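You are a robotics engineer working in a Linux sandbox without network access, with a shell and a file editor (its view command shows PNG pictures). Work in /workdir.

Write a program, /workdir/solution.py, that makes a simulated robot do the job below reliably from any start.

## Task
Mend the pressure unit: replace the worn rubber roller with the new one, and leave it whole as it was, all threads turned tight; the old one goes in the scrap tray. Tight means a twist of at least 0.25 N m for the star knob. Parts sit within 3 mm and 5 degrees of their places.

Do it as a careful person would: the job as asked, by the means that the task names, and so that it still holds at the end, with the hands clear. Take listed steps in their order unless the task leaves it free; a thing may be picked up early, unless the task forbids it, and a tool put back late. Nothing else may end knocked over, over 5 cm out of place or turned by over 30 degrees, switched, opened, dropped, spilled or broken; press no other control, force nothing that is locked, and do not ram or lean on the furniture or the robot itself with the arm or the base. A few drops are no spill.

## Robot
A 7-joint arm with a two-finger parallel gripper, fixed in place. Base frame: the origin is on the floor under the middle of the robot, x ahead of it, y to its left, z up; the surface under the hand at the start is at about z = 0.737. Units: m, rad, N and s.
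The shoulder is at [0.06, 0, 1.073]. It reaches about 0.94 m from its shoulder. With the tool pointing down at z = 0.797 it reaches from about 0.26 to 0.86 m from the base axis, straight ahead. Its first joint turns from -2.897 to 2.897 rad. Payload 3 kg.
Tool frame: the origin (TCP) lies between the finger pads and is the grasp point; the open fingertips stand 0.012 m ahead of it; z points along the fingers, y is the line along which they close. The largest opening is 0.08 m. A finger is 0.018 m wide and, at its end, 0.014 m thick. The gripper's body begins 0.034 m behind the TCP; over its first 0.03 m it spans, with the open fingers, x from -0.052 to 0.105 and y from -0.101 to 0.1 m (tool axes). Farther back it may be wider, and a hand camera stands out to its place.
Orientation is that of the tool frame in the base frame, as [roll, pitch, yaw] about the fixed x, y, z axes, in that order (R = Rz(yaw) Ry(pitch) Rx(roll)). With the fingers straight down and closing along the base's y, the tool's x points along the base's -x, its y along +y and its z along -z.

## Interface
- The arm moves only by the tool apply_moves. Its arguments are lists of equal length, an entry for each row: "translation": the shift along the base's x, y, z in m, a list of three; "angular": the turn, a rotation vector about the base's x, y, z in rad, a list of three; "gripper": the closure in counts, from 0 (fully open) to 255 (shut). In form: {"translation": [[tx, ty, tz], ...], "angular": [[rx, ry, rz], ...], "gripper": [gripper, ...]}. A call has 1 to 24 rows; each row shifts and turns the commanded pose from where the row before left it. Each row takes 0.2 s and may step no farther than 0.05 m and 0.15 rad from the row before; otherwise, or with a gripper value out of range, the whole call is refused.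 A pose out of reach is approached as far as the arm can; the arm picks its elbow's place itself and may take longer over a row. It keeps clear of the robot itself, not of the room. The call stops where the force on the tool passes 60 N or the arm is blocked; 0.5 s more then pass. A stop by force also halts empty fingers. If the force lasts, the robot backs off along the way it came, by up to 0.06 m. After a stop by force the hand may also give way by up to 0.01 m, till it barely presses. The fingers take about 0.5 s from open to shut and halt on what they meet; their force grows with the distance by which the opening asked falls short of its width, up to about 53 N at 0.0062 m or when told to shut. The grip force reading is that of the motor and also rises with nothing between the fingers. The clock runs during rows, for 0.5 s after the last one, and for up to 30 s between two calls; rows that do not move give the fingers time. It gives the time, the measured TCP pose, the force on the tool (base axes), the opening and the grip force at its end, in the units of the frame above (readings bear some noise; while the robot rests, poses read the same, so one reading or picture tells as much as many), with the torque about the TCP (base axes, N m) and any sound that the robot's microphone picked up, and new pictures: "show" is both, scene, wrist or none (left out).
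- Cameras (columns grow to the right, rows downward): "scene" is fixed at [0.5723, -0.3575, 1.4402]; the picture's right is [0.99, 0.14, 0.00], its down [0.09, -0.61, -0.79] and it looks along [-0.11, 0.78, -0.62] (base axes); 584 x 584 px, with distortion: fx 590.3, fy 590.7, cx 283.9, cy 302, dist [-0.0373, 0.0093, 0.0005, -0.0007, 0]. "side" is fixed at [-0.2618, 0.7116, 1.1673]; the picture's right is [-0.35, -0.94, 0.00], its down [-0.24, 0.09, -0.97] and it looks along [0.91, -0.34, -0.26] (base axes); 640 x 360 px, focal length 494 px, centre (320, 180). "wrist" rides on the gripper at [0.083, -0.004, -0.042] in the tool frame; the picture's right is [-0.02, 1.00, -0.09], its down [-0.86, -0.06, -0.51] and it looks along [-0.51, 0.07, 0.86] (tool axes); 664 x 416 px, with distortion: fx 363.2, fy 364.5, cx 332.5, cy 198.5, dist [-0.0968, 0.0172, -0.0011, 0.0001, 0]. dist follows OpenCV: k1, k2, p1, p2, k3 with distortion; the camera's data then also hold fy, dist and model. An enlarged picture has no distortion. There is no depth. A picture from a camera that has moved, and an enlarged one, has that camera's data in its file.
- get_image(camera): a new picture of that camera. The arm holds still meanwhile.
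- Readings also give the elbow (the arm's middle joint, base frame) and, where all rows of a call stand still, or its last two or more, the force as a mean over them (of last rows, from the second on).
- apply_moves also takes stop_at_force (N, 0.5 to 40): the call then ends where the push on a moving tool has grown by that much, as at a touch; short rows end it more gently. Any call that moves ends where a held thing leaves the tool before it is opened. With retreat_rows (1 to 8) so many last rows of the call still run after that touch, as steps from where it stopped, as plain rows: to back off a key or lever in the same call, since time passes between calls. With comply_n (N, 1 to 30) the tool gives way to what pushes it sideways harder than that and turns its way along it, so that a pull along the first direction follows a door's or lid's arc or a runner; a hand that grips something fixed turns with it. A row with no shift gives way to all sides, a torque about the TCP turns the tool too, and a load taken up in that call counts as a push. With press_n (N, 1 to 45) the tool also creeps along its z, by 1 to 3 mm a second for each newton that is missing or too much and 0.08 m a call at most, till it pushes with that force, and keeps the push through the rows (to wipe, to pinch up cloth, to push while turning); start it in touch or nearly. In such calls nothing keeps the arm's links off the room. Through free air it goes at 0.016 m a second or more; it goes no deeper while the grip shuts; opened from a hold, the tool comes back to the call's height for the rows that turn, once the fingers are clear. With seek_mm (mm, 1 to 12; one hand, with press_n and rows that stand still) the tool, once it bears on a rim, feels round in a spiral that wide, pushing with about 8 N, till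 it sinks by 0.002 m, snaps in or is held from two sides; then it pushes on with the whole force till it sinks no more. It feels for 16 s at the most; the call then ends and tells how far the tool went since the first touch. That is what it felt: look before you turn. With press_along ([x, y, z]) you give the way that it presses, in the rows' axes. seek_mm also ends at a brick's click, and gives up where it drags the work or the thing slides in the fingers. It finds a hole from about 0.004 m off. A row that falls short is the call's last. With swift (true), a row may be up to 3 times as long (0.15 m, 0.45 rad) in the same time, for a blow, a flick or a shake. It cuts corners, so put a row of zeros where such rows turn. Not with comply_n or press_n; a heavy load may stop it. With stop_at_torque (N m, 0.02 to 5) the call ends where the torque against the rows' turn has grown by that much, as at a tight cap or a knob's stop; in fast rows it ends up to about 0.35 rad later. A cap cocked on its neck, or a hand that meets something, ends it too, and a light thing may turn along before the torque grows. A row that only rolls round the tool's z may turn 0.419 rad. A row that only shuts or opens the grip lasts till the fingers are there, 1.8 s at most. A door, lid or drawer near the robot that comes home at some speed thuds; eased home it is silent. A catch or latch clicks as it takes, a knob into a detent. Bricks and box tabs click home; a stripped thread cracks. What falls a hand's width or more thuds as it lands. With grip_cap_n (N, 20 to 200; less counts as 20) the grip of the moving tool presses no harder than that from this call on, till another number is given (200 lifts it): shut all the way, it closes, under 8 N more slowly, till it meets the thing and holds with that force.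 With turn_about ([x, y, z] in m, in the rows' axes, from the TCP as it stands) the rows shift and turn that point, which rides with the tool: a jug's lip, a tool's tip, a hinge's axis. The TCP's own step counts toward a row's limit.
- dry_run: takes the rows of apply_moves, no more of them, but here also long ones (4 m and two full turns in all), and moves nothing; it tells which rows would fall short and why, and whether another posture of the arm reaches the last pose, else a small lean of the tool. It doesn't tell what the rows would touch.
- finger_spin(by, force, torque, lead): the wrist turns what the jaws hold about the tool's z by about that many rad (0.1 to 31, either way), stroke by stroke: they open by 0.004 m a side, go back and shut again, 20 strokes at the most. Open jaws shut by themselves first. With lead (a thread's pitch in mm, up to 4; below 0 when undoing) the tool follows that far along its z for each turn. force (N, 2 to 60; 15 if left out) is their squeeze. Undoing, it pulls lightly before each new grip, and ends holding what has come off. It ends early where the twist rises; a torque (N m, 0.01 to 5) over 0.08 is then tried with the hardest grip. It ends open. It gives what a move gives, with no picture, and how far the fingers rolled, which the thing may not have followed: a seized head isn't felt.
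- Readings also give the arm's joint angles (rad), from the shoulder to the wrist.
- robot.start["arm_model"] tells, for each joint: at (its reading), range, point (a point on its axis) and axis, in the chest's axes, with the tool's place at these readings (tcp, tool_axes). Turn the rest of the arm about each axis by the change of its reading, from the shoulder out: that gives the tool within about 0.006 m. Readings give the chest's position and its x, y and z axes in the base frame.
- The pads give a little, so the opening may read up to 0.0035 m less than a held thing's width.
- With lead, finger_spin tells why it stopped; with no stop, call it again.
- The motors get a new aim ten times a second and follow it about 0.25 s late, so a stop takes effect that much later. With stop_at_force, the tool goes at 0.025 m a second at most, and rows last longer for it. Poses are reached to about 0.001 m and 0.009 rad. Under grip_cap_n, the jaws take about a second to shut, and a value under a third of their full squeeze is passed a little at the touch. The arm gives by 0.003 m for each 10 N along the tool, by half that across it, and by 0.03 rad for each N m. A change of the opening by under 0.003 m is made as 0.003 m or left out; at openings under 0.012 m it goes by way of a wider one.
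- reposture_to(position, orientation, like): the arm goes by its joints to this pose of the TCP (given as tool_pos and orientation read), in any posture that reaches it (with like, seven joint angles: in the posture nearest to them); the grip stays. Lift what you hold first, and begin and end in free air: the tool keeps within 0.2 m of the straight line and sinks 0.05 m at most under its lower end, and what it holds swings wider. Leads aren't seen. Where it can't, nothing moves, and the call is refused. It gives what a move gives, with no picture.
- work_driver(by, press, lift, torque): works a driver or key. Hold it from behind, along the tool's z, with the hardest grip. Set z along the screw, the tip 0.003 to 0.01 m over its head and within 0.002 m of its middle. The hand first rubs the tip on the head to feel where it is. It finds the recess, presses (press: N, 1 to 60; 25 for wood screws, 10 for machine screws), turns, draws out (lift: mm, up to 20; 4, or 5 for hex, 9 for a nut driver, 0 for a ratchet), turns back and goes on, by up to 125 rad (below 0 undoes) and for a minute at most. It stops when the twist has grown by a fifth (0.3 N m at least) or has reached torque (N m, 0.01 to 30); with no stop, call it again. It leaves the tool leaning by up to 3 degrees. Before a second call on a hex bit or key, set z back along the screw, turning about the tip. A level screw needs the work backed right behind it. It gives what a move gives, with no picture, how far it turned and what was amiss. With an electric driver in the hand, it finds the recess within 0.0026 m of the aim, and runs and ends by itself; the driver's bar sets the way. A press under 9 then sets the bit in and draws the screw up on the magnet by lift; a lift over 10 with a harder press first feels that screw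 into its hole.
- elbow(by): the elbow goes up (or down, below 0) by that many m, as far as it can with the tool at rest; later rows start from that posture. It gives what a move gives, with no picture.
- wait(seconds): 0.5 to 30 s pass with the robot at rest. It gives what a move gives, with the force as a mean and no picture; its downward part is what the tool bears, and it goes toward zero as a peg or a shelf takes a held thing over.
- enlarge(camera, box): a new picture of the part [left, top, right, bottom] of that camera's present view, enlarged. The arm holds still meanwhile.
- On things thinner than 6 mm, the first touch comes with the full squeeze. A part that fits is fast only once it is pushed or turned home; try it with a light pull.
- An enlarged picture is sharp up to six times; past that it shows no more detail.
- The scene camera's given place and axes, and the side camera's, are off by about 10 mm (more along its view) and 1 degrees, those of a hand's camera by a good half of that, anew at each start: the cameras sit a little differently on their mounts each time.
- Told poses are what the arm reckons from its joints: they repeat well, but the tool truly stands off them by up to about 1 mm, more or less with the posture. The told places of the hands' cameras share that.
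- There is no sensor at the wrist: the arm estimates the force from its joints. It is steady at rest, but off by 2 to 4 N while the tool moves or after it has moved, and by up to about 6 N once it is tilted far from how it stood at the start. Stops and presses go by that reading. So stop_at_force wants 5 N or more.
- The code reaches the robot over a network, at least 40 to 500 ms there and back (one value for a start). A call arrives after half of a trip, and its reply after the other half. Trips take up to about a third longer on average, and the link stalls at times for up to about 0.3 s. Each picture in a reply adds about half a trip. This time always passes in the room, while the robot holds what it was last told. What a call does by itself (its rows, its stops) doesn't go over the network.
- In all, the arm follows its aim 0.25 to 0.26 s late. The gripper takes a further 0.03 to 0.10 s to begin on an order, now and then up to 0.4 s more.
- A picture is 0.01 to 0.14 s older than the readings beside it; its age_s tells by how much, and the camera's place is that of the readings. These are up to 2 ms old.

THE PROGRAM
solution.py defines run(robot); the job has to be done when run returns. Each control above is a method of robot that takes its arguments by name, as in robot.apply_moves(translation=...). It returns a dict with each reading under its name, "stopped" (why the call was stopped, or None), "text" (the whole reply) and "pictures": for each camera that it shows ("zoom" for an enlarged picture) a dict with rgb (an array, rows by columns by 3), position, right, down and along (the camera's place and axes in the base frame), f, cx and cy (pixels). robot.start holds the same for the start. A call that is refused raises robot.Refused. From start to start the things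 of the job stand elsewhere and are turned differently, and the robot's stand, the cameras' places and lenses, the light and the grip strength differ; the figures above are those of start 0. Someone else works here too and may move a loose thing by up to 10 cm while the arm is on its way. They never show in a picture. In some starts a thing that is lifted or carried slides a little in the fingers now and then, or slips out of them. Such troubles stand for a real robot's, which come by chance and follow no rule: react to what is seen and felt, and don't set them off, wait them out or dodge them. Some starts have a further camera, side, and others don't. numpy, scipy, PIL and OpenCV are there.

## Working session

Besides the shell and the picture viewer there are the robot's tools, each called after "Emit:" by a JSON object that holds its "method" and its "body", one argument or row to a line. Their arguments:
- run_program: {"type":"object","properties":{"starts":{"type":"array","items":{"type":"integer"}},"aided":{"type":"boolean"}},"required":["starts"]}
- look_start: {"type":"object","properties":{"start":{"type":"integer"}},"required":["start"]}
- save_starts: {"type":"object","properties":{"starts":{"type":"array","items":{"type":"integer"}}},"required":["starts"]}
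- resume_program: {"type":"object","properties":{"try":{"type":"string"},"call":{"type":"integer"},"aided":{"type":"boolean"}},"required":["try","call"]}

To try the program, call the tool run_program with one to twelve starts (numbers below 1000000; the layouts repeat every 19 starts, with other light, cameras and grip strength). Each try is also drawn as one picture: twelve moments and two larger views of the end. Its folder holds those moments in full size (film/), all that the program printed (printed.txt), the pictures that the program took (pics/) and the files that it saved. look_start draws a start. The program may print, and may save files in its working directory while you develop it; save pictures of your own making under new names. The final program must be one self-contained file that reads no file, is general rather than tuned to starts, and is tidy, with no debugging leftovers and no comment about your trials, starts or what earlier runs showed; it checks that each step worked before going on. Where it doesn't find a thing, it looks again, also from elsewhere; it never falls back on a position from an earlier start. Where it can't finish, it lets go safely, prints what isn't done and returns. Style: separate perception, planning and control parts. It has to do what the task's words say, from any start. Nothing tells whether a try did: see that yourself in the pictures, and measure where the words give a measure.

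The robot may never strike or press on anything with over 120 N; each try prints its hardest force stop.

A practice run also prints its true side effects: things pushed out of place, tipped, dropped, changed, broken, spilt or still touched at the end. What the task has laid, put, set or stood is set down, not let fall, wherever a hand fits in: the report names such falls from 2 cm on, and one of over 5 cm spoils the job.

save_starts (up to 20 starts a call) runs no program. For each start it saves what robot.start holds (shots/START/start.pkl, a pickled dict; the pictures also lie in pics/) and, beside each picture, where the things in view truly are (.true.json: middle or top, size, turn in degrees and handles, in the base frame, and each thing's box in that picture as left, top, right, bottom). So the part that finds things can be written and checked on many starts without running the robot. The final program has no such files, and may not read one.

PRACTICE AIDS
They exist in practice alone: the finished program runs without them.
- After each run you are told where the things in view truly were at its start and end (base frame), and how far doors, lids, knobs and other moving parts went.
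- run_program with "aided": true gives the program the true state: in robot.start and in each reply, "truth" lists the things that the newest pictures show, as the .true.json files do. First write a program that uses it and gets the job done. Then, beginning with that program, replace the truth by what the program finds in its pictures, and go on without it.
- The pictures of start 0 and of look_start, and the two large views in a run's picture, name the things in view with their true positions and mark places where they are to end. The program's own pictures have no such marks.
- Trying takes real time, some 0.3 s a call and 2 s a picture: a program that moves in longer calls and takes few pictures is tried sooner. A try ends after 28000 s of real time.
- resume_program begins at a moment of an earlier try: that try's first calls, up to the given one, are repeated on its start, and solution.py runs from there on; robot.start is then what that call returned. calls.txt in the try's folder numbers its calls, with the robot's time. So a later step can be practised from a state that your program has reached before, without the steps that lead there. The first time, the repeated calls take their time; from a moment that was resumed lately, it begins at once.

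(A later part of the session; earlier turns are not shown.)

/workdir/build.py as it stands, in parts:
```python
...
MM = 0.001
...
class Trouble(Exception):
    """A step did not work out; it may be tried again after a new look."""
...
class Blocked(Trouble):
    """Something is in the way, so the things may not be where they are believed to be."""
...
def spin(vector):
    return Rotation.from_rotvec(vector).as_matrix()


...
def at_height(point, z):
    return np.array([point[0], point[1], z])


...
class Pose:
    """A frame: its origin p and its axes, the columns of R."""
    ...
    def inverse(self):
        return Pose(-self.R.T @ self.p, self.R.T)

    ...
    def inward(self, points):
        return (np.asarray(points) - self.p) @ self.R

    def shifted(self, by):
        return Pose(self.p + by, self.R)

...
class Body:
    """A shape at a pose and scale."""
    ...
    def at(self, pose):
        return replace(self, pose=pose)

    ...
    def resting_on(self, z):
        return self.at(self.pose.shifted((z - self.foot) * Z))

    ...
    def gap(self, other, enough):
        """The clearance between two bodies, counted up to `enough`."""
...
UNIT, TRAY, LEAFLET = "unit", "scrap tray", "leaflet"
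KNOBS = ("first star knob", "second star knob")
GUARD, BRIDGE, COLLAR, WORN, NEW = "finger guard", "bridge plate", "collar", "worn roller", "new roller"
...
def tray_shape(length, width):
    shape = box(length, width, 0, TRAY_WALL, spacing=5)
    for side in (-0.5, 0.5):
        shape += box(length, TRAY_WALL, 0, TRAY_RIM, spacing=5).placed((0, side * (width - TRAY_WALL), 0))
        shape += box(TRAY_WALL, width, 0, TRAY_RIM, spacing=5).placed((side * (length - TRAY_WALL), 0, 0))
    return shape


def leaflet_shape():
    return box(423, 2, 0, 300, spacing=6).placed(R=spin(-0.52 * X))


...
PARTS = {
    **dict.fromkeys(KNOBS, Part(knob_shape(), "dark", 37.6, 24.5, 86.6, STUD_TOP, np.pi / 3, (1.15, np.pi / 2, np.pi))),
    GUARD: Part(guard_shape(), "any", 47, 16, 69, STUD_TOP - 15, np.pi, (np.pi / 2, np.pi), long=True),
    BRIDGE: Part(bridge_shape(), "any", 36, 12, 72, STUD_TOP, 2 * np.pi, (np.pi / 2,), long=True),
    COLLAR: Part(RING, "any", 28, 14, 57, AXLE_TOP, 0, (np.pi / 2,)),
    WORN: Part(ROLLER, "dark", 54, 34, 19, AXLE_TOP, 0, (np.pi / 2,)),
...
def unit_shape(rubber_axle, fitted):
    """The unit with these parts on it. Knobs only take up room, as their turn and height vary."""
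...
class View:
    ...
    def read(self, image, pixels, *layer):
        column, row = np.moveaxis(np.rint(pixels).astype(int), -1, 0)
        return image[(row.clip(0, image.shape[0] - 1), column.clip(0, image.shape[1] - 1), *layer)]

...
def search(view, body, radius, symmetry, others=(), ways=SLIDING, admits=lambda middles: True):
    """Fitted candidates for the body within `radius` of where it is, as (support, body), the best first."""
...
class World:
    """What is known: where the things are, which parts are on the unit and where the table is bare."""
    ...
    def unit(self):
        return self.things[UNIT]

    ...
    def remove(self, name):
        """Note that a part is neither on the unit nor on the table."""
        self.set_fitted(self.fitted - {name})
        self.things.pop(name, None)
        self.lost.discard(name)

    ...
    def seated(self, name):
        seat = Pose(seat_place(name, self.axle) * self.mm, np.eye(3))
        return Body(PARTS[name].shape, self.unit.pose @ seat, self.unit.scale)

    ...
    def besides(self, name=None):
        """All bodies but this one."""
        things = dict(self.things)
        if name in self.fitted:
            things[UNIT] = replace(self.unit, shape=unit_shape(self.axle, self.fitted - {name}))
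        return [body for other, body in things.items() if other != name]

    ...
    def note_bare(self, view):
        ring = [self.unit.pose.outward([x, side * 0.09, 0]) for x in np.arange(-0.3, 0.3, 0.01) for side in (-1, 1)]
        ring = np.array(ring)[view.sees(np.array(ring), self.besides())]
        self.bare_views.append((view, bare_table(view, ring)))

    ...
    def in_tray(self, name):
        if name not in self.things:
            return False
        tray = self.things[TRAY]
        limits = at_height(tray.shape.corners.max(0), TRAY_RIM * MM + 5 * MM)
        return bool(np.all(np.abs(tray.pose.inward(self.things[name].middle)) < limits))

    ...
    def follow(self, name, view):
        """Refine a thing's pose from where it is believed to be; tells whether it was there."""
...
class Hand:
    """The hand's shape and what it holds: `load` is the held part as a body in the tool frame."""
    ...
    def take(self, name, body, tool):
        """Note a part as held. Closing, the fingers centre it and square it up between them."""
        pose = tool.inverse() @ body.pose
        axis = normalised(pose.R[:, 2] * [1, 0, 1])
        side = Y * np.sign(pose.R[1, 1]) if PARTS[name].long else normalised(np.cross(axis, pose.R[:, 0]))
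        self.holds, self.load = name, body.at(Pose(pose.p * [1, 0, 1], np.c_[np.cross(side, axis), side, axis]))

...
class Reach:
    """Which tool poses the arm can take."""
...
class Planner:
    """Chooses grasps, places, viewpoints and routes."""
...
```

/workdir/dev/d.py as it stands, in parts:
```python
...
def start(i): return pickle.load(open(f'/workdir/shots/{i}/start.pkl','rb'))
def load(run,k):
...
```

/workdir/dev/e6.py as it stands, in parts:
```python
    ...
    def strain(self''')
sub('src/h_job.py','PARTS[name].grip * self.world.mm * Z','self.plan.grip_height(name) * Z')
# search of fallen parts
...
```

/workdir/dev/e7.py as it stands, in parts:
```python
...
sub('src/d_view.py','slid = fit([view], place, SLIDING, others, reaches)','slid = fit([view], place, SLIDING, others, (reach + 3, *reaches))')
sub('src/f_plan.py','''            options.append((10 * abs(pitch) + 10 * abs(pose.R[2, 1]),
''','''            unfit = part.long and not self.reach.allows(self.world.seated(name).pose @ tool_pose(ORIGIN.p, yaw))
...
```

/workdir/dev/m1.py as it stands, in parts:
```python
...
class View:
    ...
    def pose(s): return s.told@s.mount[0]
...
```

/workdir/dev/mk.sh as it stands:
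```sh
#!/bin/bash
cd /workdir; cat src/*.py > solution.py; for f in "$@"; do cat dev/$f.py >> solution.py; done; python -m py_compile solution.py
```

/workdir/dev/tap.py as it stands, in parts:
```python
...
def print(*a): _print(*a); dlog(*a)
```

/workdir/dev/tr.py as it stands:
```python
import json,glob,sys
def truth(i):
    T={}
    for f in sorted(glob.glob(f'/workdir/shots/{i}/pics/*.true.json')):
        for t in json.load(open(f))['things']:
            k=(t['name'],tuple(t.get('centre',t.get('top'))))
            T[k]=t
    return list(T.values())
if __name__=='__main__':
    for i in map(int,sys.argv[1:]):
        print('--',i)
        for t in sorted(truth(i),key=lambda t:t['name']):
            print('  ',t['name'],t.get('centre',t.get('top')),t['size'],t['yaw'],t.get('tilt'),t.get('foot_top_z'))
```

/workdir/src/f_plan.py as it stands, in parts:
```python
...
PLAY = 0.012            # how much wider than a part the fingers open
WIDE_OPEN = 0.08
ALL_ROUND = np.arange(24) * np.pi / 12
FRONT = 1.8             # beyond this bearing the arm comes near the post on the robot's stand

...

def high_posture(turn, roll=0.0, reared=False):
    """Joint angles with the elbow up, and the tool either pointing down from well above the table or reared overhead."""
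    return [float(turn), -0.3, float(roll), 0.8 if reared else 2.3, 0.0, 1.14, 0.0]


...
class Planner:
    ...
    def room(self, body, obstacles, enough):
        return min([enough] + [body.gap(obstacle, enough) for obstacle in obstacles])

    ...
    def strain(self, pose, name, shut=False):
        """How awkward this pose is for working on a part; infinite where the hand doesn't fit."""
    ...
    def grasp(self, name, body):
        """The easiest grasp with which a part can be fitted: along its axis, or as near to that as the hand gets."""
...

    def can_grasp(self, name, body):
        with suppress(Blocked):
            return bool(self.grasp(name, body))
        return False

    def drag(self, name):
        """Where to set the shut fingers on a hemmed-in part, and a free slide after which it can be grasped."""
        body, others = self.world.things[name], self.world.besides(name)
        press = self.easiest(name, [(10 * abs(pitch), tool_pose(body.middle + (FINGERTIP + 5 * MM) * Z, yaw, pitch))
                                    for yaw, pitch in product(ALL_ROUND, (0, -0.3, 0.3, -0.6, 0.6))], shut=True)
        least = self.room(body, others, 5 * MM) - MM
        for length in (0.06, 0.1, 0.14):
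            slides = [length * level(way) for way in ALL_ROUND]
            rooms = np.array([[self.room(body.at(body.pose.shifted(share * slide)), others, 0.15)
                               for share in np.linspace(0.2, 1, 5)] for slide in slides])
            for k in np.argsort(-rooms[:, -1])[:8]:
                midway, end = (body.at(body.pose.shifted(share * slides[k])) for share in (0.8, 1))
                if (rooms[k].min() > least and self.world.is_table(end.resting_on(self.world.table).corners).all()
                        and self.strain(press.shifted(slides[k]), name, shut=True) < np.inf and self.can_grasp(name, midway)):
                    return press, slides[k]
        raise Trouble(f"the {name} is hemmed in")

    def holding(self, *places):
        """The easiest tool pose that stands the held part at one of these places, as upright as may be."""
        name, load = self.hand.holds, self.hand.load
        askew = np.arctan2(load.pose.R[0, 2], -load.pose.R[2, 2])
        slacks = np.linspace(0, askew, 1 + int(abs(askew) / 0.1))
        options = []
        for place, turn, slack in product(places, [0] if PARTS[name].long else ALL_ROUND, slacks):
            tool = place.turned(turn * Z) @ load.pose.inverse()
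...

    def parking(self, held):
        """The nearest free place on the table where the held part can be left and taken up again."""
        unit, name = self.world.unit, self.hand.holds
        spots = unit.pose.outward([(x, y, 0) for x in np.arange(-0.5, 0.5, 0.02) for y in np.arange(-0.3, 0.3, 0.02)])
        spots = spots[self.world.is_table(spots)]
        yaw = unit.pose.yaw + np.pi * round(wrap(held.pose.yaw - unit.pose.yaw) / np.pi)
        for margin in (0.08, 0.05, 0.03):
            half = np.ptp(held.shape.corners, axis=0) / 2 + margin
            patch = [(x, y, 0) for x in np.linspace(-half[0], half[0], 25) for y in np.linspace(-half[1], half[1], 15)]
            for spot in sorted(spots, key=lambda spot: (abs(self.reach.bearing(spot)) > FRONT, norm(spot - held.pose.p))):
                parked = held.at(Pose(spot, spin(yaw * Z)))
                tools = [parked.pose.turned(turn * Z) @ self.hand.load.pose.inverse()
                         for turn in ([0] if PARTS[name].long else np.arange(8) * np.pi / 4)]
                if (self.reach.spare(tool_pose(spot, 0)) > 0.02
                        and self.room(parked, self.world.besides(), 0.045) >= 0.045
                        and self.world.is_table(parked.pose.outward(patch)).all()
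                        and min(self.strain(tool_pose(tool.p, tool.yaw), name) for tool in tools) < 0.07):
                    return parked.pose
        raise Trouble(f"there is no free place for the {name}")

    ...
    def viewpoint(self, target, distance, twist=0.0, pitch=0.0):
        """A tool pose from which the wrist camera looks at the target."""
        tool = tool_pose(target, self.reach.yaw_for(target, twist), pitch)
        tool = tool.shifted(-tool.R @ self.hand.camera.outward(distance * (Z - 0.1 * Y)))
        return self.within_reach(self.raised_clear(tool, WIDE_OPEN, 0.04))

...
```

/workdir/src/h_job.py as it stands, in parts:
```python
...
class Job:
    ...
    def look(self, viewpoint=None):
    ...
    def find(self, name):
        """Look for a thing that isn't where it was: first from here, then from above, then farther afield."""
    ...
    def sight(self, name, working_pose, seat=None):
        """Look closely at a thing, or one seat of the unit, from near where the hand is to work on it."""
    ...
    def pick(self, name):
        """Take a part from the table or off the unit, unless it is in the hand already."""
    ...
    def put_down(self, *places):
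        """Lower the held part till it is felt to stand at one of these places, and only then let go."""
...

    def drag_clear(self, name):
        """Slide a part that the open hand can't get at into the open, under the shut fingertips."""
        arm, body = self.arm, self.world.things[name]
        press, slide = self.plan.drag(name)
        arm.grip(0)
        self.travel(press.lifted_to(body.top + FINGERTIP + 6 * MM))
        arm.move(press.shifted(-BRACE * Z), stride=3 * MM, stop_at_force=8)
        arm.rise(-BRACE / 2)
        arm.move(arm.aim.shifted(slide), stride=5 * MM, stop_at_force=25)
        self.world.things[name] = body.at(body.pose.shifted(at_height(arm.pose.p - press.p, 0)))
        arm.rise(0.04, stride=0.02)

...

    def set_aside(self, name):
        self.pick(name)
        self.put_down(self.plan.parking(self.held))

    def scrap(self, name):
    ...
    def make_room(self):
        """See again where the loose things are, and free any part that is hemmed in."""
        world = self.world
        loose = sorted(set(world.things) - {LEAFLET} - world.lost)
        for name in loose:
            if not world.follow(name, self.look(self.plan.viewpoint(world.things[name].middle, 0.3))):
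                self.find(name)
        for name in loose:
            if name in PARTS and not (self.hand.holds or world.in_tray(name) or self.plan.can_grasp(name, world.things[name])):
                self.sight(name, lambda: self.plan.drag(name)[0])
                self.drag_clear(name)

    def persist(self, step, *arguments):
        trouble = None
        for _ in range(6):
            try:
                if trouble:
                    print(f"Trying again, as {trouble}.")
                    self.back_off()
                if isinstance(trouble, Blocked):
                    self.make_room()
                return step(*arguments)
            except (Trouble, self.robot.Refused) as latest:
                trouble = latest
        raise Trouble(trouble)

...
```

```bash
cd /workdir && cat dev/ed.py && python - <<'E'
def sub(p,old,new):
    s=open(p).read(); assert s.count(old)==1,(p,old,s.count(old)); open(p,'w').write(s.replace(old,new))
P,J='src/f_plan.py','src/h_job.py'
sub(P,'''    def can_grasp(self, name, body):
        with suppress(Blocked):
            return bool(self.grasp(name, body))
        return False

''','')
sub(P,'''def high_posture(''','''def feasible(planning, *arguments):
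    with suppress(Blocked):
        return bool(planning(*arguments))
    return False


def high_posture(''')
sub(P,'''                        and self.strain(press.shifted(slides[k]), name, shut=True) < np.inf and self.can_grasp(name, midway)):
                    return press, slides[k]
        raise Trouble(f"the {name} is hemmed in")
''','''                        and self.strain(press.shifted(slides[k]), name, shut=True) < np.inf
                        and feasible(self.grasp, name, midway)):
                    return press, slides[k]
        raise Blocked(f"the {name} is hemmed in")

    def neighbours(self, name):
        """The loose parts that lie close round this one, the nearest first."""
        things = self.world.things
        gaps = {other: things[name].gap(things[other], LONGEST_SLIDE) for other in set(things) & set(PARTS) - {name}}
        return [other for other in sorted(gaps, key=gaps.get) if gaps[other] < LONGEST_SLIDE and not self.world.in_tray(other)]
''')
sub(P,"for length in (0.06, 0.1, 0.14):","for length in np.linspace(0.06, LONGEST_SLIDE, 3):")
sub(P,"WIDE_OPEN = 0.08\n","WIDE_OPEN = 0.08\nLONGEST_SLIDE = 0.14    # how far a hemmed-in part may be dragged\n")
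sub(P,'''    def parking(self, held):
        """The nearest free place on the table where the held part can be left and taken up again."""
''','''    def parking(self, held, shunned=()):
        """The nearest free place, far from the shunned bodies, where the held part can be left and taken up again."""
''')
sub(P,'''                        and self.room(parked, self.world.besides(), 0.045) >= 0.045
''','''                        and self.room(parked, self.world.besides(), 0.045) >= 0.045
                        and self.room(parked, shunned, LONGEST_SLIDE) >= LONGEST_SLIDE
''')
sub(J,'''    def drag_clear(self, name):
        """Slide a part that the open hand can't get at into the open, under the shut fingertips."""
        arm, body = self.arm, self.world.things[name]
''','''    def drag_clear(self, name):
        """Slide a part that the open hand can't get at into the open, under the shut fingertips."""
        self.sight(name, lambda: self.plan.drag(name)[0])
        arm, body = self.arm, self.world.things[name]
''')
sub(J,'''    def set_aside(self, name):
        self.pick(name)
        self.put_down(self.plan.parking(self.held))
''','''    def set_aside(self, name, shunned=()):
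        self.pick(name)
        self.put_down(self.plan.parking(self.held, shunned))
''')
sub(J,'''        loose = sorted(set(world.things) - {LEAFLET} - world.lost)
        for name in loose:
            if not world.follow(name, self.look(self.plan.viewpoint(world.things[name].middle, 0.3))):
                self.find(name)
        for name in loose:
            if name in PARTS and not (self.hand.holds or world.in_tray(name) or self.plan.can_grasp(name, world.things[name])):
                self.sight(name, lambda: self.plan.drag(name)[0])
                self.drag_clear(name)
''','''        loose = sorted(set(world.things) - {LEAFLET})
        for name in loose:
            if name in world.lost or not world.follow(name, self.look(self.plan.viewpoint(world.things[name].middle, 0.3))):
                self.find(name)
        for name in loose:
            if name in PARTS and not (self.hand.holds or world.in_tray(name)):
                self.free(name)

    def graspable(self, name):
        return feasible(self.plan.grasp, name, self.world.things[name])

    def free(self, name):
        """Drag a hemmed-in part into the open; as long as its neighbours bar every way, set them farther off."""
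        for other in self.plan.neighbours(name):
            if self.graspable(name) or feasible(self.plan.drag, name):
                break
            if self.graspable(other):
                self.set_aside(other, [self.world.things[name]])
        if not self.graspable(name):
            self.drag_clear(name)
''')
sub(J,'''                    self.make_room()
''','''                    self.make_room()
                if self.hand.holds not in (None, *arguments):
                    self.set_aside(self.hand.holds)
''')
E
grep -n "can_grasp" src/*.py; ls runs/039_start118/state*.pkl | tr '\n' ' '; grep "^==" runs/039_start118/log.txt
```

```text
def sub(f,a,b):
    f='/workdir/'+f; s=open(f).read(); assert s.count(a)==1,(f,s.count(a),a[:60]); open(f,'w').write(s.replace(a,b))
def between(f,a,b,new):
    f='/workdir/'+f; s=open(f).read(); assert s.count(a)==1,(f,s.count(a),a); i=s.index(a); j=s.index(b,i+1) if b else len(s); open(f,'w').write(s[:i]+new+s[j:])
runs/039_start118/state0.pkl runs/039_start118/state163.pkl runs/039_start118/state181.pkl runs/039_start118/state195.pkl runs/039_start118/state20.pkl runs/039_start118/state208.pkl runs/039_start118/state226.pkl runs/039_start118/state250.pkl runs/039_start118/state272.pkl runs/039_start118/state294.pkl runs/039_start118/state311.pkl runs/039_start118/state396.pkl runs/039_start118/state466.pkl runs/039_start118/state84.pkl == survey call 0 t 0
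== set_aside first star knob call 20 t 78
== set_aside second star knob call 84 t 207
== set_aside finger guard call 163 t 359
== set_aside bridge plate call 181 t 389
== set_aside collar call 195 t 417
== scrap worn roller call 208 t 440
== refit new roller call 226 t 475
== refit collar call 250 t 515
== refit bridge plate call 272 t 548
== refit finger guard call 294 t 587
== refit first star knob call 311 t 617
== refit second star knob call 396 t 899
== scrap worn roller call 466 t 1163
```

```bash
cd /workdir && nproc && cat > dev/mc.py <<'E'
import os; os.environ['OMP_NUM_THREADS']=os.environ['OPENBLAS_NUM_THREADS']='1'
exec(open('/workdir/dev/d.py').read())
import re,collections
from multiprocessing import Pool
cv2.setNumThreads(1)
S0=start(0)
def setup(run,n):
    D=f'/workdir/runs/{run}/'; st=pickle.load(open(D+f'state{n}.pkl','rb')); w=World(); w.table,w.axle,w.fitted=st['table'],st['axle'],st['fitted']
    for n,b in st['things'].items():
        sh=PARTS[n].shape if n in PARTS else unit_shape(w.axle,w.fitted) if n==UNIT else leaflet_shape() if n==LEAFLET else tray_shape(*(b[3][:2]/MM))
        w.things[n]=Body(sh,Pose(b[0],b[1]),b[2])
    for k in(7,6,0):
        v=load(run,k); v.pose=v.told@Pose(*st['mount']); w.note_bare(v)
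    return w,Planner(w,Hand(v.tool.inverse()@v.pose),Reach(S0))
def one(seed):
    rng=np.random.default_rng(seed); run=rng.choice([f'039_start{k}' for k in(107,118,119,120,121,122,123,195,238)])
    name=str(rng.choice([NEW,COLLAR,BRIDGE,BRIDGE,GUARD,GUARD,KNOBS[0]]))
    n=int(re.search(f'== refit {name} call (\\d+)',open(f'/workdir/runs/{run}/log.txt').read())[1]); w,p=setup(run,n)
    home=w.things[name]
    for _ in range(500):
        t=rng.random(); c=at_height(t*home.pose.p+(1-t)*w.seated(name).pose.p+rng.normal(0,.03,3),w.table)
        tip=0 if rng.random()<.75 else rng.choice(PARTS[name].tips)
        b=home.at(Pose(c,spin((home.pose.yaw+(rng.normal(0,.2) if PARTS[name].long else rng.random()*6.3))*Z)@spin(tip*X))).resting_on(w.table)
        if p.room(b,w.besides(name),.01)>.0005: break
    else: return None
    w.things[name]=b; t0=time.process_time(); moved=[]
    G=lambda n:feasible(p.grasp,n,w.things[n])
    for o in p.neighbours(name):
        if G(name) or feasible(p.drag,name): break
        if G(o):
            g=p.grasp(o,w.things[o]); body=w.things[o]; p.hand.take(o,body,g); w.remove(o)
            try: w.things[o]=body.at(p.parking(body,[b])); moved.append(o)
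            except Trouble: w.things[o]=body; moved.append('NOPARK '+o)
            p.hand.holds=p.hand.load=None
    why=''
    if G(name): r='grasp'
    else:
        try: p.drag(name); r='drag'
        except Blocked as e: r='FAIL'; why=str(e)[4:14]
    return seed,run,name,round(float(tip),1),r,moved,why,(w.unit.pose.inward(b.middle)*1000).round(),round(time.process_time()-t0),{k:x.corners for k,x in w.things.items()}
if __name__=='__main__':
    with Pool(int(sys.argv[2])) as P: R=[r for r in P.map(one,range(int(sys.argv[1])),1) if r]
    pickle.dump(R,open('/workdir/view/mc.pkl','wb'))
    for k,v in sorted(collections.Counter((r[2],r[3]>0,r[4],len(r[5])) for r in R).items()): print(k,v)
    for r in R:
        if r[4]=='FAIL' or any('NOP' in m for m in r[5]): print(*r[:9])
    print(max(r[8] for r in R))
E
time python dev/mc.py 200 $(nproc)
```

```text
2
('bridge plate', False, 'drag', 0) 3
('bridge plate', False, 'drag', 1) 1
('bridge plate', False, 'grasp', 0) 34
('bridge plate', True, 'FAIL', 0) 1
('bridge plate', True, 'FAIL', 1) 5
('bridge plate', True, 'FAIL', 2) 5
('collar', False, 'FAIL', 2) 1
('collar', False, 'grasp', 0) 17
('collar', True, 'grasp', 0) 5
('finger guard', False, 'drag', 0) 6
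('finger guard', False, 'grasp', 0) 43
('finger guard', True, 'FAIL', 0) 2
('finger guard', True, 'FAIL', 1) 6
('finger guard', True, 'FAIL', 2) 1
('finger guard', True, 'drag', 0) 1
('finger guard', True, 'grasp', 0) 8
('first star knob', False, 'grasp', 0) 26
('first star knob', True, 'drag', 0) 2
('first star knob', True, 'grasp', 0) 7
('new roller', False, 'grasp', 0) 18
('new roller', True, 'grasp', 0) 8
21 039_start119 finger guard 1.6 FAIL [] finger gua [ 369. -164.   23.] 0
22 039_start123 bridge plate 1.6 FAIL ['second star knob', 'finger guard'] bridge pla [ 54. -74.  18.] 2
23 039_start107 finger guard 1.6 FAIL [] finger gua [-121. -157.   22.] 0
26 039_start195 bridge plate 1.6 FAIL ['first star knob', 'NOPARK finger guard'] bridge pla [-181.  -68.   17.] 2
36 039_start120 collar 0.0 FAIL ['second star knob', 'NOPARK bridge plate'] hand has n [127. -25.   7.] 3
39 039_start238 bridge plate 1.6 FAIL ['second star knob'] bridge pla [227. -94.  17.] 1
42 039_start107 finger guard 1.6 FAIL ['first star knob'] finger gua [-112.  -73.   22.] 1
48 039_start118 bridge plate 1.6 FAIL ['first star knob'] bridge pla [-177.   84.   17.] 1
61 039_start120 bridge plate 1.6 FAIL ['second star knob'] bridge pla [ 239. -173.   17.] 1
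104 039_start123 finger guard 1.6 FAIL ['first star knob'] finger gua [-195. -106.   23.] 1
115 039_start122 finger guard 1.6 FAIL ['first star knob'] finger gua [-184. -101.   22.] 1
120 039_start119 finger guard 1.6 FAIL ['second star knob'] finger gua [ 316. -174.   23.] 1
124 039_start195 finger guard 1.6 FAIL ['first star knob'] finger gua [-286.    6.   22.] 1
130 039_start123 bridge plate 1.6 FAIL ['second star knob'] bridge pla [ 146. -101.   18.] 1
143 039_start238 bridge plate 1.6 FAIL [] bridge pla [ 388. -107.   17.] 0
151 039_start123 bridge plate 1.6 FAIL ['second star knob'] bridge pla [ 355. -158.   18.] 0
160 039_start107 bridge plate 1.6 FAIL ['finger guard', 'first star knob'] bridge pla [-369.  -51.   17.] 2
163 039_start121 finger guard 1.6 FAIL ['first star knob'] finger gua [-132.  127.   23.] 1
165 039_start122 bridge plate 1.6 FAIL ['finger guard', 'first star knob'] bridge pla [-425.  -24.   17.] 1
175 039_start123 bridge plate 1.6 FAIL ['second star knob', 'finger guard'] bridge pla [100. -60.  18.] 2
198 039_start120 finger guard 1.6 FAIL ['first star knob', 'second star knob'] finger gua [-210.  -76.   22.] 2
3
real	0m31.041s
user	0m56.206s
sys	0m2.602s
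```

```bash
cd /workdir && dev/mk.sh tap
```

```text
(no output)
```

Emit:
{"method": "run_program", "body": {
  "starts": [318,400,401,402,403,404,405,406,407,408,409,410]
}}

```text
start 318: the program ran to its end; ended at 1100 s after 483 calls; force stops 0; side effects: none; picture: runs/042_start318/film.png
truly, at the start (base frame, m): new roller middle [0.272, 0.6, 0.753], turned -86.0 degrees; brass collar middle [0.06, 0.696, 0.796], turned 14.0 degrees; steel roller middle [0.115, 0.709, 0.778], turned 14.0 degrees; steel roller middle [0.159, 0.72, 0.778], turned 14.0 degrees; bridge plate middle [0.108, 0.708, 0.809], turned 14.0 degrees; finger guard middle [0.108, 0.708, 0.809], turned 14.0 degrees; star knob middle [0.018, 0.686, 0.831], turned 14.0 degrees; star knob middle [0.198, 0.73, 0.834], turned -41.0 degrees; worn rubber roller middle [0.06, 0.696, 0.771], turned 14.0 degrees; scrap top [0.413, 0.7, 0.74], turned -163.0 degrees; roller base middle [0.108, 0.708, 0.783], turned 14.0 degrees
truly, at the end (base frame, m): new roller middle [0.06, 0.694, 0.771], turned -131.0 degrees; brass collar middle [0.061, 0.694, 0.796], turned -84.0 degrees; steel roller middle [0.116, 0.709, 0.778], turned 14.0 degrees; steel roller middle [0.16, 0.72, 0.778], turned 14.0 degrees; bridge plate middle [0.109, 0.707, 0.809], turned 14.0 degrees; finger guard middle [0.108, 0.707, 0.809], turned 15.0 degrees; star knob middle [0.018, 0.684, 0.831], turned -38.0 degrees; star knob middle [0.198, 0.73, 0.831], turned 96.0 degrees; worn rubber roller middle [0.413, 0.703, 0.758], turned 80.0 degrees; scrap top [0.413, 0.7, 0.74], turned -163.0 degrees; scrap tray middle [0.413, 0.7, 0.751], turned -163.0 degrees; roller leaflet middle [0.19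, 0.925, 0.868], turned -12.0 degrees; roller base middle [0.108, 0.707, 0.783], turned 14.0 degrees
The collar isn't seen where it was; looking for it.
The first star knob is turned tight; the twist read 0.65 N m.
The second star knob is turned tight; the twist read 0.57 N m.
The unit is mended.
cpu 74 calls 483 pics 73

start 400: the program ran to its end; ended at 1139 s after 484 calls; force stops 0; side effects: none; picture: runs/042_start400/film.png
truly, at the start (base frame, m): new roller middle [0.297, 0.629, 0.755], turned -35.0 degrees; steel roller middle [0.114, 0.606, 0.78], turned 2.0 degrees; steel roller middle [0.16, 0.607, 0.78], turned 2.0 degrees; bridge plate middle [0.106, 0.606, 0.812], turned 2.0 degrees; finger guard middle [0.106, 0.606, 0.812], turned 2.0 degrees; star knob middle [0.013, 0.602, 0.834], turned 2.0 degrees; star knob middle [0.2, 0.609, 0.836], turned 90.0 degrees; worn rubber roller middle [0.057, 0.604, 0.773], turned 2.0 degrees; scrap top [0.45, 0.608, 0.741], turned 11.0 degrees
truly, at the end (base frame, m): new roller middle [0.056, 0.603, 0.773], turned -65.0 degrees; steel roller middle [0.114, 0.606, 0.78], turned 2.0 degrees; steel roller middle [0.16, 0.607, 0.78], turned 2.0 degrees; bridge plate middle [0.107, 0.605, 0.812], turned 2.0 degrees; finger guard middle [0.107, 0.606, 0.812], turned 2.0 degrees; star knob middle [0.012, 0.601, 0.834], turned 125.0 degrees; star knob middle [0.2, 0.609, 0.834], turned 117.0 degrees; worn rubber roller middle [0.446, 0.622, 0.759], turned 55.0 degrees; scrap top [0.45, 0.608, 0.741], turned 10.0 degrees; scrap tray middle [0.45, 0.608, 0.751], turned 10.0 degrees; roller base middle [0.106, 0.605, 0.785], turned 2.0 degrees
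Trying again, as the collar slipped out of the fingers.
Trying again, as the fingers missed the first star knob.
The first star knob isn't seen where it was; looking for it.
The first star knob is turned tight; the twist read 0.47 N m.
The second star knob is turned tight; the twist read 0.50 N m.
The unit is mended.
cpu 78 calls 483 pics 66

start 401: the program ran to its end; ended at 1338 s after 399 calls; force stops 0; side effects: none; picture: runs/042_start401/film.png
truly, at the start (base frame, m): new roller middle [0.481, 0.605, 0.752], turned -62.0 degrees; steel roller middle [0.289, 0.681, 0.776], turned 11.0 degrees; steel roller middle [0.334, 0.69, 0.776], turned 11.0 degrees; bridge plate middle [0.282, 0.68, 0.808], turned 11.0 degrees; finger guard middle [0.282, 0.68, 0.808], turned 11.0 degrees; star knob middle [0.19, 0.663, 0.83], turned 11.0 degrees; star knob middle [0.373, 0.697, 0.832], turned -136.0 degrees; worn rubber roller middle [0.233, 0.671, 0.77], turned 11.0 degrees; scrap top [0.633, 0.616, 0.737], turned -3.0 degrees; roller base middle [0.282, 0.68, 0.781], turned 11.0 degrees
truly, at the end (base frame, m): new roller middle [0.481, 0.605, 0.752], turned -62.0 degrees; brass collar middle [0.114, 0.647, 0.747], turned 2.0 degrees; steel roller middle [0.289, 0.681, 0.776], turned 11.0 degrees; steel roller middle [0.334, 0.69, 0.776], turned 11.0 degrees; bridge plate middle [0.147, 0.533, 0.739], turned 11.0 degrees; finger guard middle [-0.036, 0.741, 0.742], turned 11.0 degrees; star knob middle [0.083, 0.646, 0.747], turned 23.0 degrees; star knob middle [0.383, 0.577, 0.747], turned -157.0 degrees; worn rubber roller middle [0.233, 0.67, 0.77], turned 11.0 degrees; scrap top [0.633, 0.616, 0.737], turned -3.0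 degrees; roller base middle [0.282, 0.68, 0.781], turned 11.0 degrees; roller leaflet middle [0.375, 1.026, 0.866], turned -8.0 degrees
Trying again, as the collar slipped out of the fingers.
Trying again, as the collar slipped out of the fingers.
Trying again, as the collar is nowhere to be seen.
Trying again, as the collar is nowhere to be seen.
Trying again, as the collar is nowhere to be seen.
Giving up, as the collar is nowhere to be seen. Not done: take off the collar; put the worn roller in the scrap tray; fit the new roller; fit the collar; fit the bridge plate; fit the finger guard; fit the first star knob; fit the second star knob; see that the worn roller is still in the scrap tray.
cpu 596 calls 399 pics 109

start 402: the program ran to its end; ended at 1272 s after 483 calls; force stops 0; side effects: none; picture: runs/042_start402/film.png
truly, at the start (base frame, m): new roller middle [0.459, 0.579, 0.749], turned 67.0 degrees; brass collar middle [0.223, 0.651, 0.794], turned -22.0 degrees; steel roller middle [0.279, 0.629, 0.775], turned -22.0 degrees; steel roller middle [0.323, 0.611, 0.775], turned -22.0 degrees; bridge plate middle [0.271, 0.632, 0.808], turned -22.0 degrees; finger guard middle [0.271, 0.632, 0.808], turned -22.0 degrees; star knob middle [0.181, 0.668, 0.831], turned -22.0 degrees; star knob middle [0.361, 0.596, 0.834], turned 42.0 degrees; worn rubber roller middle [0.223, 0.651, 0.768], turned -22.0 degrees; scrap top [0.618, 0.597, 0.735], turned -7.0 degrees; roller base middle [0.271, 0.632, 0.78], turned -22.0 degrees
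truly, at the end (base frame, m): new roller middle [0.224, 0.653, 0.768], turned -37.0 degrees; brass collar middle [0.224, 0.653, 0.794], turned -34.0 degrees; steel roller middle [0.279, 0.63, 0.775], turned -22.0 degrees; steel roller middle [0.323, 0.612, 0.775], turned -22.0 degrees; bridge plate middle [0.272, 0.633, 0.808], turned -22.0 degrees; finger guard middle [0.271, 0.634, 0.808], turned -22.0 degrees; star knob middle [0.182, 0.67, 0.831], turned -141.0 degrees; star knob middle [0.362, 0.597, 0.831], turned 85.0 degrees; worn rubber roller middle [0.621, 0.589, 0.753], turned 37.0 degrees; scrap top [0.618, 0.597, 0.735], turned -7.0 degrees; scrap tray middle [0.618, 0.597, 0.746], turned -7.0 degrees; roller base middle [0.272, 0.633, 0.78], turned -22.0 degrees; roller leaflet middle [0.439, 0.949, 0.863], turned -7.0 degrees
The collar isn't seen where it was; looking for it.
Trying again, as the bridge plate slipped out of the fingers.
Trying again, as the hand has no room at the bridge plate.
The first star knob is turned tight; the twist read 0.57 N m.
The second star knob is turned tight; the twist read 0.69 N m.
The unit is mended.
cpu 79 calls 483 pics 70

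start 403: the program ran to its end; ended at 1233 s after 513 calls; force stops 0; side effects: none; picture: runs/042_start403/film.png
truly, at the start (base frame, m): new roller middle [0.409, 0.559, 0.753], turned -85.0 degrees; steel roller middle [0.185, 0.62, 0.777], turned -7.0 degrees; steel roller middle [0.229, 0.615, 0.777], turned -7.0 degrees; bridge plate middle [0.177, 0.621, 0.808], turned -7.0 degrees; finger guard middle [0.177, 0.621, 0.808], turned -7.0 degrees; star knob middle [0.086, 0.632, 0.832], turned -35.0 degrees; star knob middle [0.268, 0.61, 0.83], turned -7.0 degrees; worn rubber roller middle [0.129, 0.627, 0.771], turned -7.0 degrees; scrap top [0.522, 0.615, 0.739], turned 10.0 degrees
truly, at the end (base frame, m): new roller middle [0.128, 0.627, 0.771], turned -115.0 degrees; steel roller middle [0.184, 0.62, 0.777], turned -7.0 degrees; steel roller middle [0.229, 0.615, 0.777], turned -7.0 degrees; bridge plate middle [0.178, 0.621, 0.808], turned -7.0 degrees; finger guard middle [0.178, 0.622, 0.808], turned -7.0 degrees; star knob middle [0.086, 0.632, 0.83], turned 12.0 degrees; star knob middle [0.268, 0.61, 0.83], turned 41.0 degrees; worn rubber roller middle [0.523, 0.616, 0.757], turned 41.0 degrees; scrap top [0.522, 0.615, 0.739], turned 10.0 degrees; scrap tray middle [0.522, 0.615, 0.751], turned 10.0 degrees; roller leaflet middle [0.324, 0.799, 0.868], turned 2.0 degrees; roller base middle [0.177, 0.621, 0.782], turned -7.0 degrees
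Trying again, as the fingers missed the finger guard.
The finger guard isn't seen where it was; looking for it.
Trying again, as the hand has no room at the finger guard.
The finger guard isn't seen where it was; looking for it.
The first star knob is turned tight; the twist read 0.46 N m.
The second star knob is turned tight; the twist read 0.59 N m.
The unit is mended.
cpu 81 calls 513 pics 72

start 404: the program ran to its end; ended at 999 s after 430 calls; force stops 0; side effects: none; picture: runs/042_start404/film.png
truly, at the start (base frame, m): new roller middle [0.386, 0.622, 0.749], turned -45.0 degrees; steel roller middle [0.184, 0.614, 0.774], turned 3.0 degrees; steel roller middle [0.23, 0.617, 0.774], turned 3.0 degrees; bridge plate middle [0.176, 0.614, 0.806], turned 3.0 degrees; finger guard middle [0.176, 0.614, 0.806], turned 3.0 degrees; star knob middle [0.082, 0.609, 0.829], turned -161.0 degrees; star knob middle [0.27, 0.619, 0.828], turned 3.0 degrees; worn rubber roller middle [0.126, 0.611, 0.767], turned 3.0 degrees; scrap top [0.531, 0.594, 0.735], turned -11.0 degrees
truly, at the end (base frame, m): new roller middle [0.127, 0.612, 0.767], turned -75.0 degrees; steel roller middle [0.184, 0.615, 0.774], turned 3.0 degrees; steel roller middle [0.23, 0.618, 0.774], turned 3.0 degrees; bridge plate middle [0.177, 0.615, 0.806], turned 3.0 degrees; finger guard middle [0.176, 0.614, 0.806], turned 3.0 degrees; star knob middle [0.083, 0.61, 0.828], turned 67.0 degrees; star knob middle [0.27, 0.62, 0.828], turned 111.0 degrees; worn rubber roller middle [0.536, 0.608, 0.754], turned 48.0 degrees; scrap top [0.531, 0.595, 0.735], turned -11.0 degrees; scrap tray middle [0.531, 0.595, 0.747], turned -11.0 degrees; roller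 base middle [0.177, 0.615, 0.779], turned 3.0 degrees; roller leaflet middle [0.289, 0.93, 0.864], turned 11.0 degrees
The first star knob is turned tight; the twist read 0.48 N m.
The second star knob is turned tight; the twist read 0.55 N m.
The unit is mended.
cpu 76 calls 430 pics 57

start 405: the program ran to its end; ended at 1097 s after 425 calls; force stops 0; side effects: none; picture: runs/042_start405/film.png
truly, at the start (base frame, m): new roller middle [0.277, 0.445, 0.756], turned -112.0 degrees; brass collar middle [0.06, 0.552, 0.799], turned 10.0 degrees; steel roller middle [0.116, 0.562, 0.781], turned 10.0 degrees; steel roller middle [0.161, 0.57, 0.781], turned 10.0 degrees; bridge plate middle [0.109, 0.56, 0.812], turned 10.0 degrees; finger guard middle [0.109, 0.56, 0.812], turned 10.0 degrees; star knob middle [0.017, 0.544, 0.835], turned 10.0 degrees; star knob middle [0.2, 0.577, 0.836], turned 90.0 degrees; worn rubber roller middle [0.06, 0.552, 0.774], turned 10.0 degrees; scrap top [0.429, 0.581, 0.743], turned -5.0 degrees; roller base middle [0.109, 0.56, 0.786], turned 10.0 degrees; scrap tray middle [0.429, 0.581, 0.754], turned -5.0 degrees
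truly, at the end (base frame, m): new roller middle [0.059, 0.554, 0.774], turned -156.0 degrees; brass collar middle [0.059, 0.554, 0.799], turned 11.0 degrees; steel roller middle [0.115, 0.565, 0.781], turned 11.0 degrees; steel roller middle [0.16, 0.573, 0.781], turned 11.0 degrees; bridge plate middle [0.108, 0.564, 0.812], turned 11.0 degrees; finger guard middle [0.108, 0.564, 0.812], turned 11.0 degrees; star knob middle [0.016, 0.546, 0.835], turned -176.0 degrees; star knob middle [0.199, 0.581, 0.835], turned 132.0 degrees; worn rubber roller middle [0.432, 0.595, 0.761], turned 56.0 degrees; scrap top [0.429, 0.581, 0.743], turned -5.0 degrees; scrap tray middle [0.429, 0.581, 0.754], turned -5.0 degrees; roller leaflet middle [0.164, 0.842, 0.871], turned -18.0 degrees; roller base middle [0.108, 0.564, 0.786], turned 11.0 degrees
The first star knob is turned tight; the twist read 0.53 N m.
The second star knob is turned tight; the twist read 0.51 N m.
The unit is mended.
cpu 72 calls 425 pics 64

start 406: the program ran to its end; ended at 1062 s after 428 calls; force stops 0; side effects: none; picture: runs/042_start406/film.png
truly, at the start (base frame, m): new roller middle [0.713, 0.338, 0.752], turned -115.0 degrees; steel roller middle [0.475, 0.426, 0.777], turned -36.0 degrees; steel roller middle [0.513, 0.398, 0.777], turned -36.0 degrees; bridge plate middle [0.468, 0.43, 0.809], turned -36.0 degrees; finger guard middle [0.468, 0.43, 0.809], turned -36.0 degrees; star knob middle [0.391, 0.486, 0.833], turned 91.0 degrees; star knob middle [0.546, 0.374, 0.832], turned -36.0 degrees; worn rubber roller middle [0.427, 0.46, 0.77], turned -36.0 degrees; scrap top [0.725, 0.173, 0.737], turned -45.0 degrees; roller base middle [0.468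, 0.43, 0.782], turned -36.0 degrees
truly, at the end (base frame, m): new roller middle [0.427, 0.461, 0.77], turned -175.0 degrees; steel roller middle [0.475, 0.427, 0.777], turned -36.0 degrees; steel roller middle [0.513, 0.399, 0.777], turned -36.0 degrees; bridge plate middle [0.468, 0.431, 0.809], turned -36.0 degrees; finger guard middle [0.469, 0.431, 0.809], turned -36.0 degrees; star knob middle [0.391, 0.487, 0.832], turned 8.0 degrees; star knob middle [0.546, 0.375, 0.832], turned 140.0 degrees; worn rubber roller middle [0.736, 0.184, 0.756], turned 15.0 degrees; scrap top [0.726, 0.173, 0.737], turned -45.0 degrees; scrap tray middle [0.726, 0.173, 0.748], turned -45.0 degrees; roller base middle [0.469, 0.431, 0.782], turned -36.0 degrees
The first star knob is turned tight; the twist read 0.49 N m.
The second star knob is turned tight; the twist read 0.46 N m.
The unit is mended.
cpu 76 calls 428 pics 60

start 407: the program ran to its end; ended at 1077 s after 439 calls; force stops 0; side effects: none; picture: runs/042_start407/film.png
truly, at the start (base frame, m): new roller middle [0.414, 0.423, 0.751], turned 93.0 degrees; steel roller middle [0.175, 0.543, 0.776], turned -3.0 degrees; steel roller middle [0.221, 0.541, 0.776], turned -3.0 degrees; bridge plate middle [0.168, 0.544, 0.807], turned -3.0 degrees; finger guard middle [0.168, 0.544, 0.807], turned -3.0 degrees; star knob middle [0.075, 0.548, 0.829], turned 114.0 degrees; star knob middle [0.26, 0.539, 0.829], turned -3.0 degrees; worn rubber roller middle [0.119, 0.546, 0.769], turned -3.0 degrees; scrap top [0.521, 0.495, 0.737], turned -7.0 degrees; scrap tray middle [0.521, 0.495, 0.749], turned -7.0 degrees; roller base middle [0.168, 0.544, 0.78], turned -3.0 degrees
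truly, at the end (base frame, m): new roller middle [0.118, 0.546, 0.769], turned 48.0 degrees; steel roller middle [0.175, 0.544, 0.776], turned -3.0 degrees; steel roller middle [0.221, 0.542, 0.776], turned -3.0 degrees; bridge plate middle [0.168, 0.544, 0.807], turned -3.0 degrees; finger guard middle [0.167, 0.545, 0.807], turned -3.0 degrees; star knob middle [0.075, 0.548, 0.829], turned 41.0 degrees; star knob middle [0.26, 0.54, 0.829], turned 6.0 degrees; worn rubber roller middle [0.523, 0.487, 0.755], turned 38.0 degrees; scrap top [0.522, 0.495, 0.737], turned -7.0 degrees; scrap tray middle [0.522, 0.495, 0.749], turned -7.0 degrees; roller base middle [0.168, 0.544, 0.78], turned -3.0 degrees; roller leaflet middle [0.22, 0.755, 0.866], turned -9.0 degrees
Trying again, as the collar slipped out of the fingers.
The first star knob is turned tight; the twist read 0.77 N m.
The second star knob is turned tight; the twist read 0.74 N m.
The unit is mended.
cpu 75 calls 439 pics 58

start 408: the program ran to its end; ended at 1071 s after 437 calls; force stops 0; side effects: none; picture: runs/042_start408/film.png
truly, at the start (base frame, m): new roller middle [0.76, 0.377, 0.761], turned 130.0 degrees; steel roller middle [0.607, 0.437, 0.786], turned -45.0 degrees; steel roller middle [0.641, 0.404, 0.786], turned -45.0 degrees; bridge plate middle [0.602, 0.442, 0.819], turned -45.0 degrees; finger guard middle [0.602, 0.442, 0.819], turned -45.0 degrees; star knob middle [0.534, 0.51, 0.842], turned 109.0 degrees; star knob middle [0.67, 0.375, 0.842], turned -45.0 degrees; worn rubber roller middle [0.566, 0.478, 0.779], turned -45.0 degrees; scrap top [0.85, 0.269, 0.746], turned 130.0 degrees
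truly, at the end (base frame, m): new roller middle [0.576, 0.489, 0.779], turned 82.0 degrees; steel roller middle [0.615, 0.444, 0.786], turned -49.0 degrees; steel roller middle [0.645, 0.408, 0.786], turned -49.0 degrees; bridge plate middle [0.61, 0.45, 0.819], turned -49.0 degrees; finger guard middle [0.61, 0.45, 0.819], turned -49.0 degrees; star knob middle [0.547, 0.523, 0.842], turned 135.0 degrees; star knob middle [0.672, 0.377, 0.842], turned 131.0 degrees; worn rubber roller middle [0.853, 0.266, 0.765], turned 12.0 degrees; scrap top [0.851, 0.269, 0.746], turned 130.0 degrees; scrap tray middle [0.851, 0.269, 0.757], turned 130.0 degrees; roller base middle [0.61, 0.45, 0.791], turned -49.0 degrees; roller leaflet middle [0.946, 0.617, 0.875], turned -50.0 degrees
The first star knob is turned tight; the twist read 0.48 N m.
The second star knob is turned tight; the twist read 0.36 N m.
The unit is mended.
cpu 72 calls 437 pics 59

start 409: the program ran to its end; ended at 1019 s after 416 calls; force stops 0; side effects: none; picture: runs/042_start409/film.png
truly, at the start (base frame, m): new roller middle [0.462, 0.602, 0.748], turned -124.0 degrees; steel roller middle [0.269, 0.714, 0.773], turned -14.0 degrees; steel roller middle [0.312, 0.703, 0.773], turned -14.0 degrees; bridge plate middle [0.262, 0.715, 0.803], turned -14.0 degrees; finger guard middle [0.262, 0.715, 0.803], turned -14.0 degrees; star knob middle [0.174, 0.737, 0.825], turned -14.0 degrees; star knob middle [0.35, 0.694, 0.827], turned -160.0 degrees; worn rubber roller middle [0.215, 0.727, 0.766], turned -14.0 degrees; scrap top [0.587, 0.674, 0.735], turned -24.0 degrees
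truly, at the end (base frame, m): new roller middle [0.214, 0.738, 0.766], turned 170.0 degrees; steel roller middle [0.267, 0.719, 0.773], turned -20.0 degrees; steel roller middle [0.309, 0.704, 0.773], turned -20.0 degrees; bridge plate middle [0.26, 0.722, 0.803], turned -19.0 degrees; finger guard middle [0.26, 0.722, 0.803], turned -19.0 degrees; star knob middle [0.174, 0.752, 0.825], turned -127.0 degrees; star knob middle [0.346, 0.692, 0.825], turned -27.0 degrees; worn rubber roller middle [0.591, 0.677, 0.752], turned 35.0 degrees; scrap top [0.588, 0.674, 0.735], turned -24.0 degrees; scrap tray middle [0.588, 0.674, 0.745], turned -24.0 degrees; roller base middle [0.26, 0.722, 0.777], turned -19.0 degrees; roller leaflet middle [0.402, 0.94, 0.864], turned -7.0 degrees
The first star knob is turned tight; the twist read 0.25 N m.
The second star knob is turned tight; the twist read 0.29 N m.
The unit is mended.
cpu 77 calls 416 pics 59

start 410: the program ran to its end; ended at 1018 s after 451 calls; force stops 0; side effects: none; picture: runs/042_start410/film.png
truly, at the start (base frame, m): new roller middle [0.184, -0.463, 0.756], turned -77.0 degrees; steel roller middle [0.37, -0.437, 0.781], turned -123.0 degrees; steel roller middle [0.346, -0.475, 0.781], turned -123.0 degrees; bridge plate middle [0.374, -0.431, 0.812], turned -123.0 degrees; finger guard middle [0.374, -0.431, 0.812], turned -123.0 degrees; star knob middle [0.424, -0.353, 0.834], turned -123.0 degrees; star knob middle [0.325, -0.508, 0.834], turned 34.0 degrees; worn rubber roller middle [0.401, -0.39, 0.774], turned -123.0 degrees; scrap top [0.17, -0.665, 0.743], turned -132.0 degrees; scrap tray middle [0.17, -0.665, 0.754], turned -132.0 degrees; roller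 base middle [0.374, -0.431, 0.785], turned -123.0 degrees
truly, at the end (base frame, m): new roller middle [0.4, -0.389, 0.774], turned -122.0 degrees; steel roller middle [0.37, -0.437, 0.781], turned -123.0 degrees; steel roller middle [0.346, -0.475, 0.781], turned -123.0 degrees; bridge plate middle [0.374, -0.43, 0.812], turned -122.0 degrees; finger guard middle [0.374, -0.43, 0.812], turned -122.0 degrees; star knob middle [0.423, -0.353, 0.834], turned -54.0 degrees; star knob middle [0.324, -0.508, 0.834], turned -145.0 degrees; worn rubber roller middle [0.181, -0.675, 0.76], turned -87.0 degrees; scrap top [0.17, -0.666, 0.743], turned -132.0 degrees; scrap tray middle [0.17, -0.666, 0.754], turned -132.0 degrees; roller base middle [0.374, -0.43, 0.785], turned -123.0 degrees
Trying again, as the bridge plate slipped out of the fingers.
Trying again, as the collar slipped out of the fingers.
The collar isn't seen where it was; looking for it.
The first star knob is turned tight; the twist read 0.71 N m.
The second star knob is turned tight; the twist read 0.49 N m.
The unit is mended.
cpu 70 calls 451 pics 65
```

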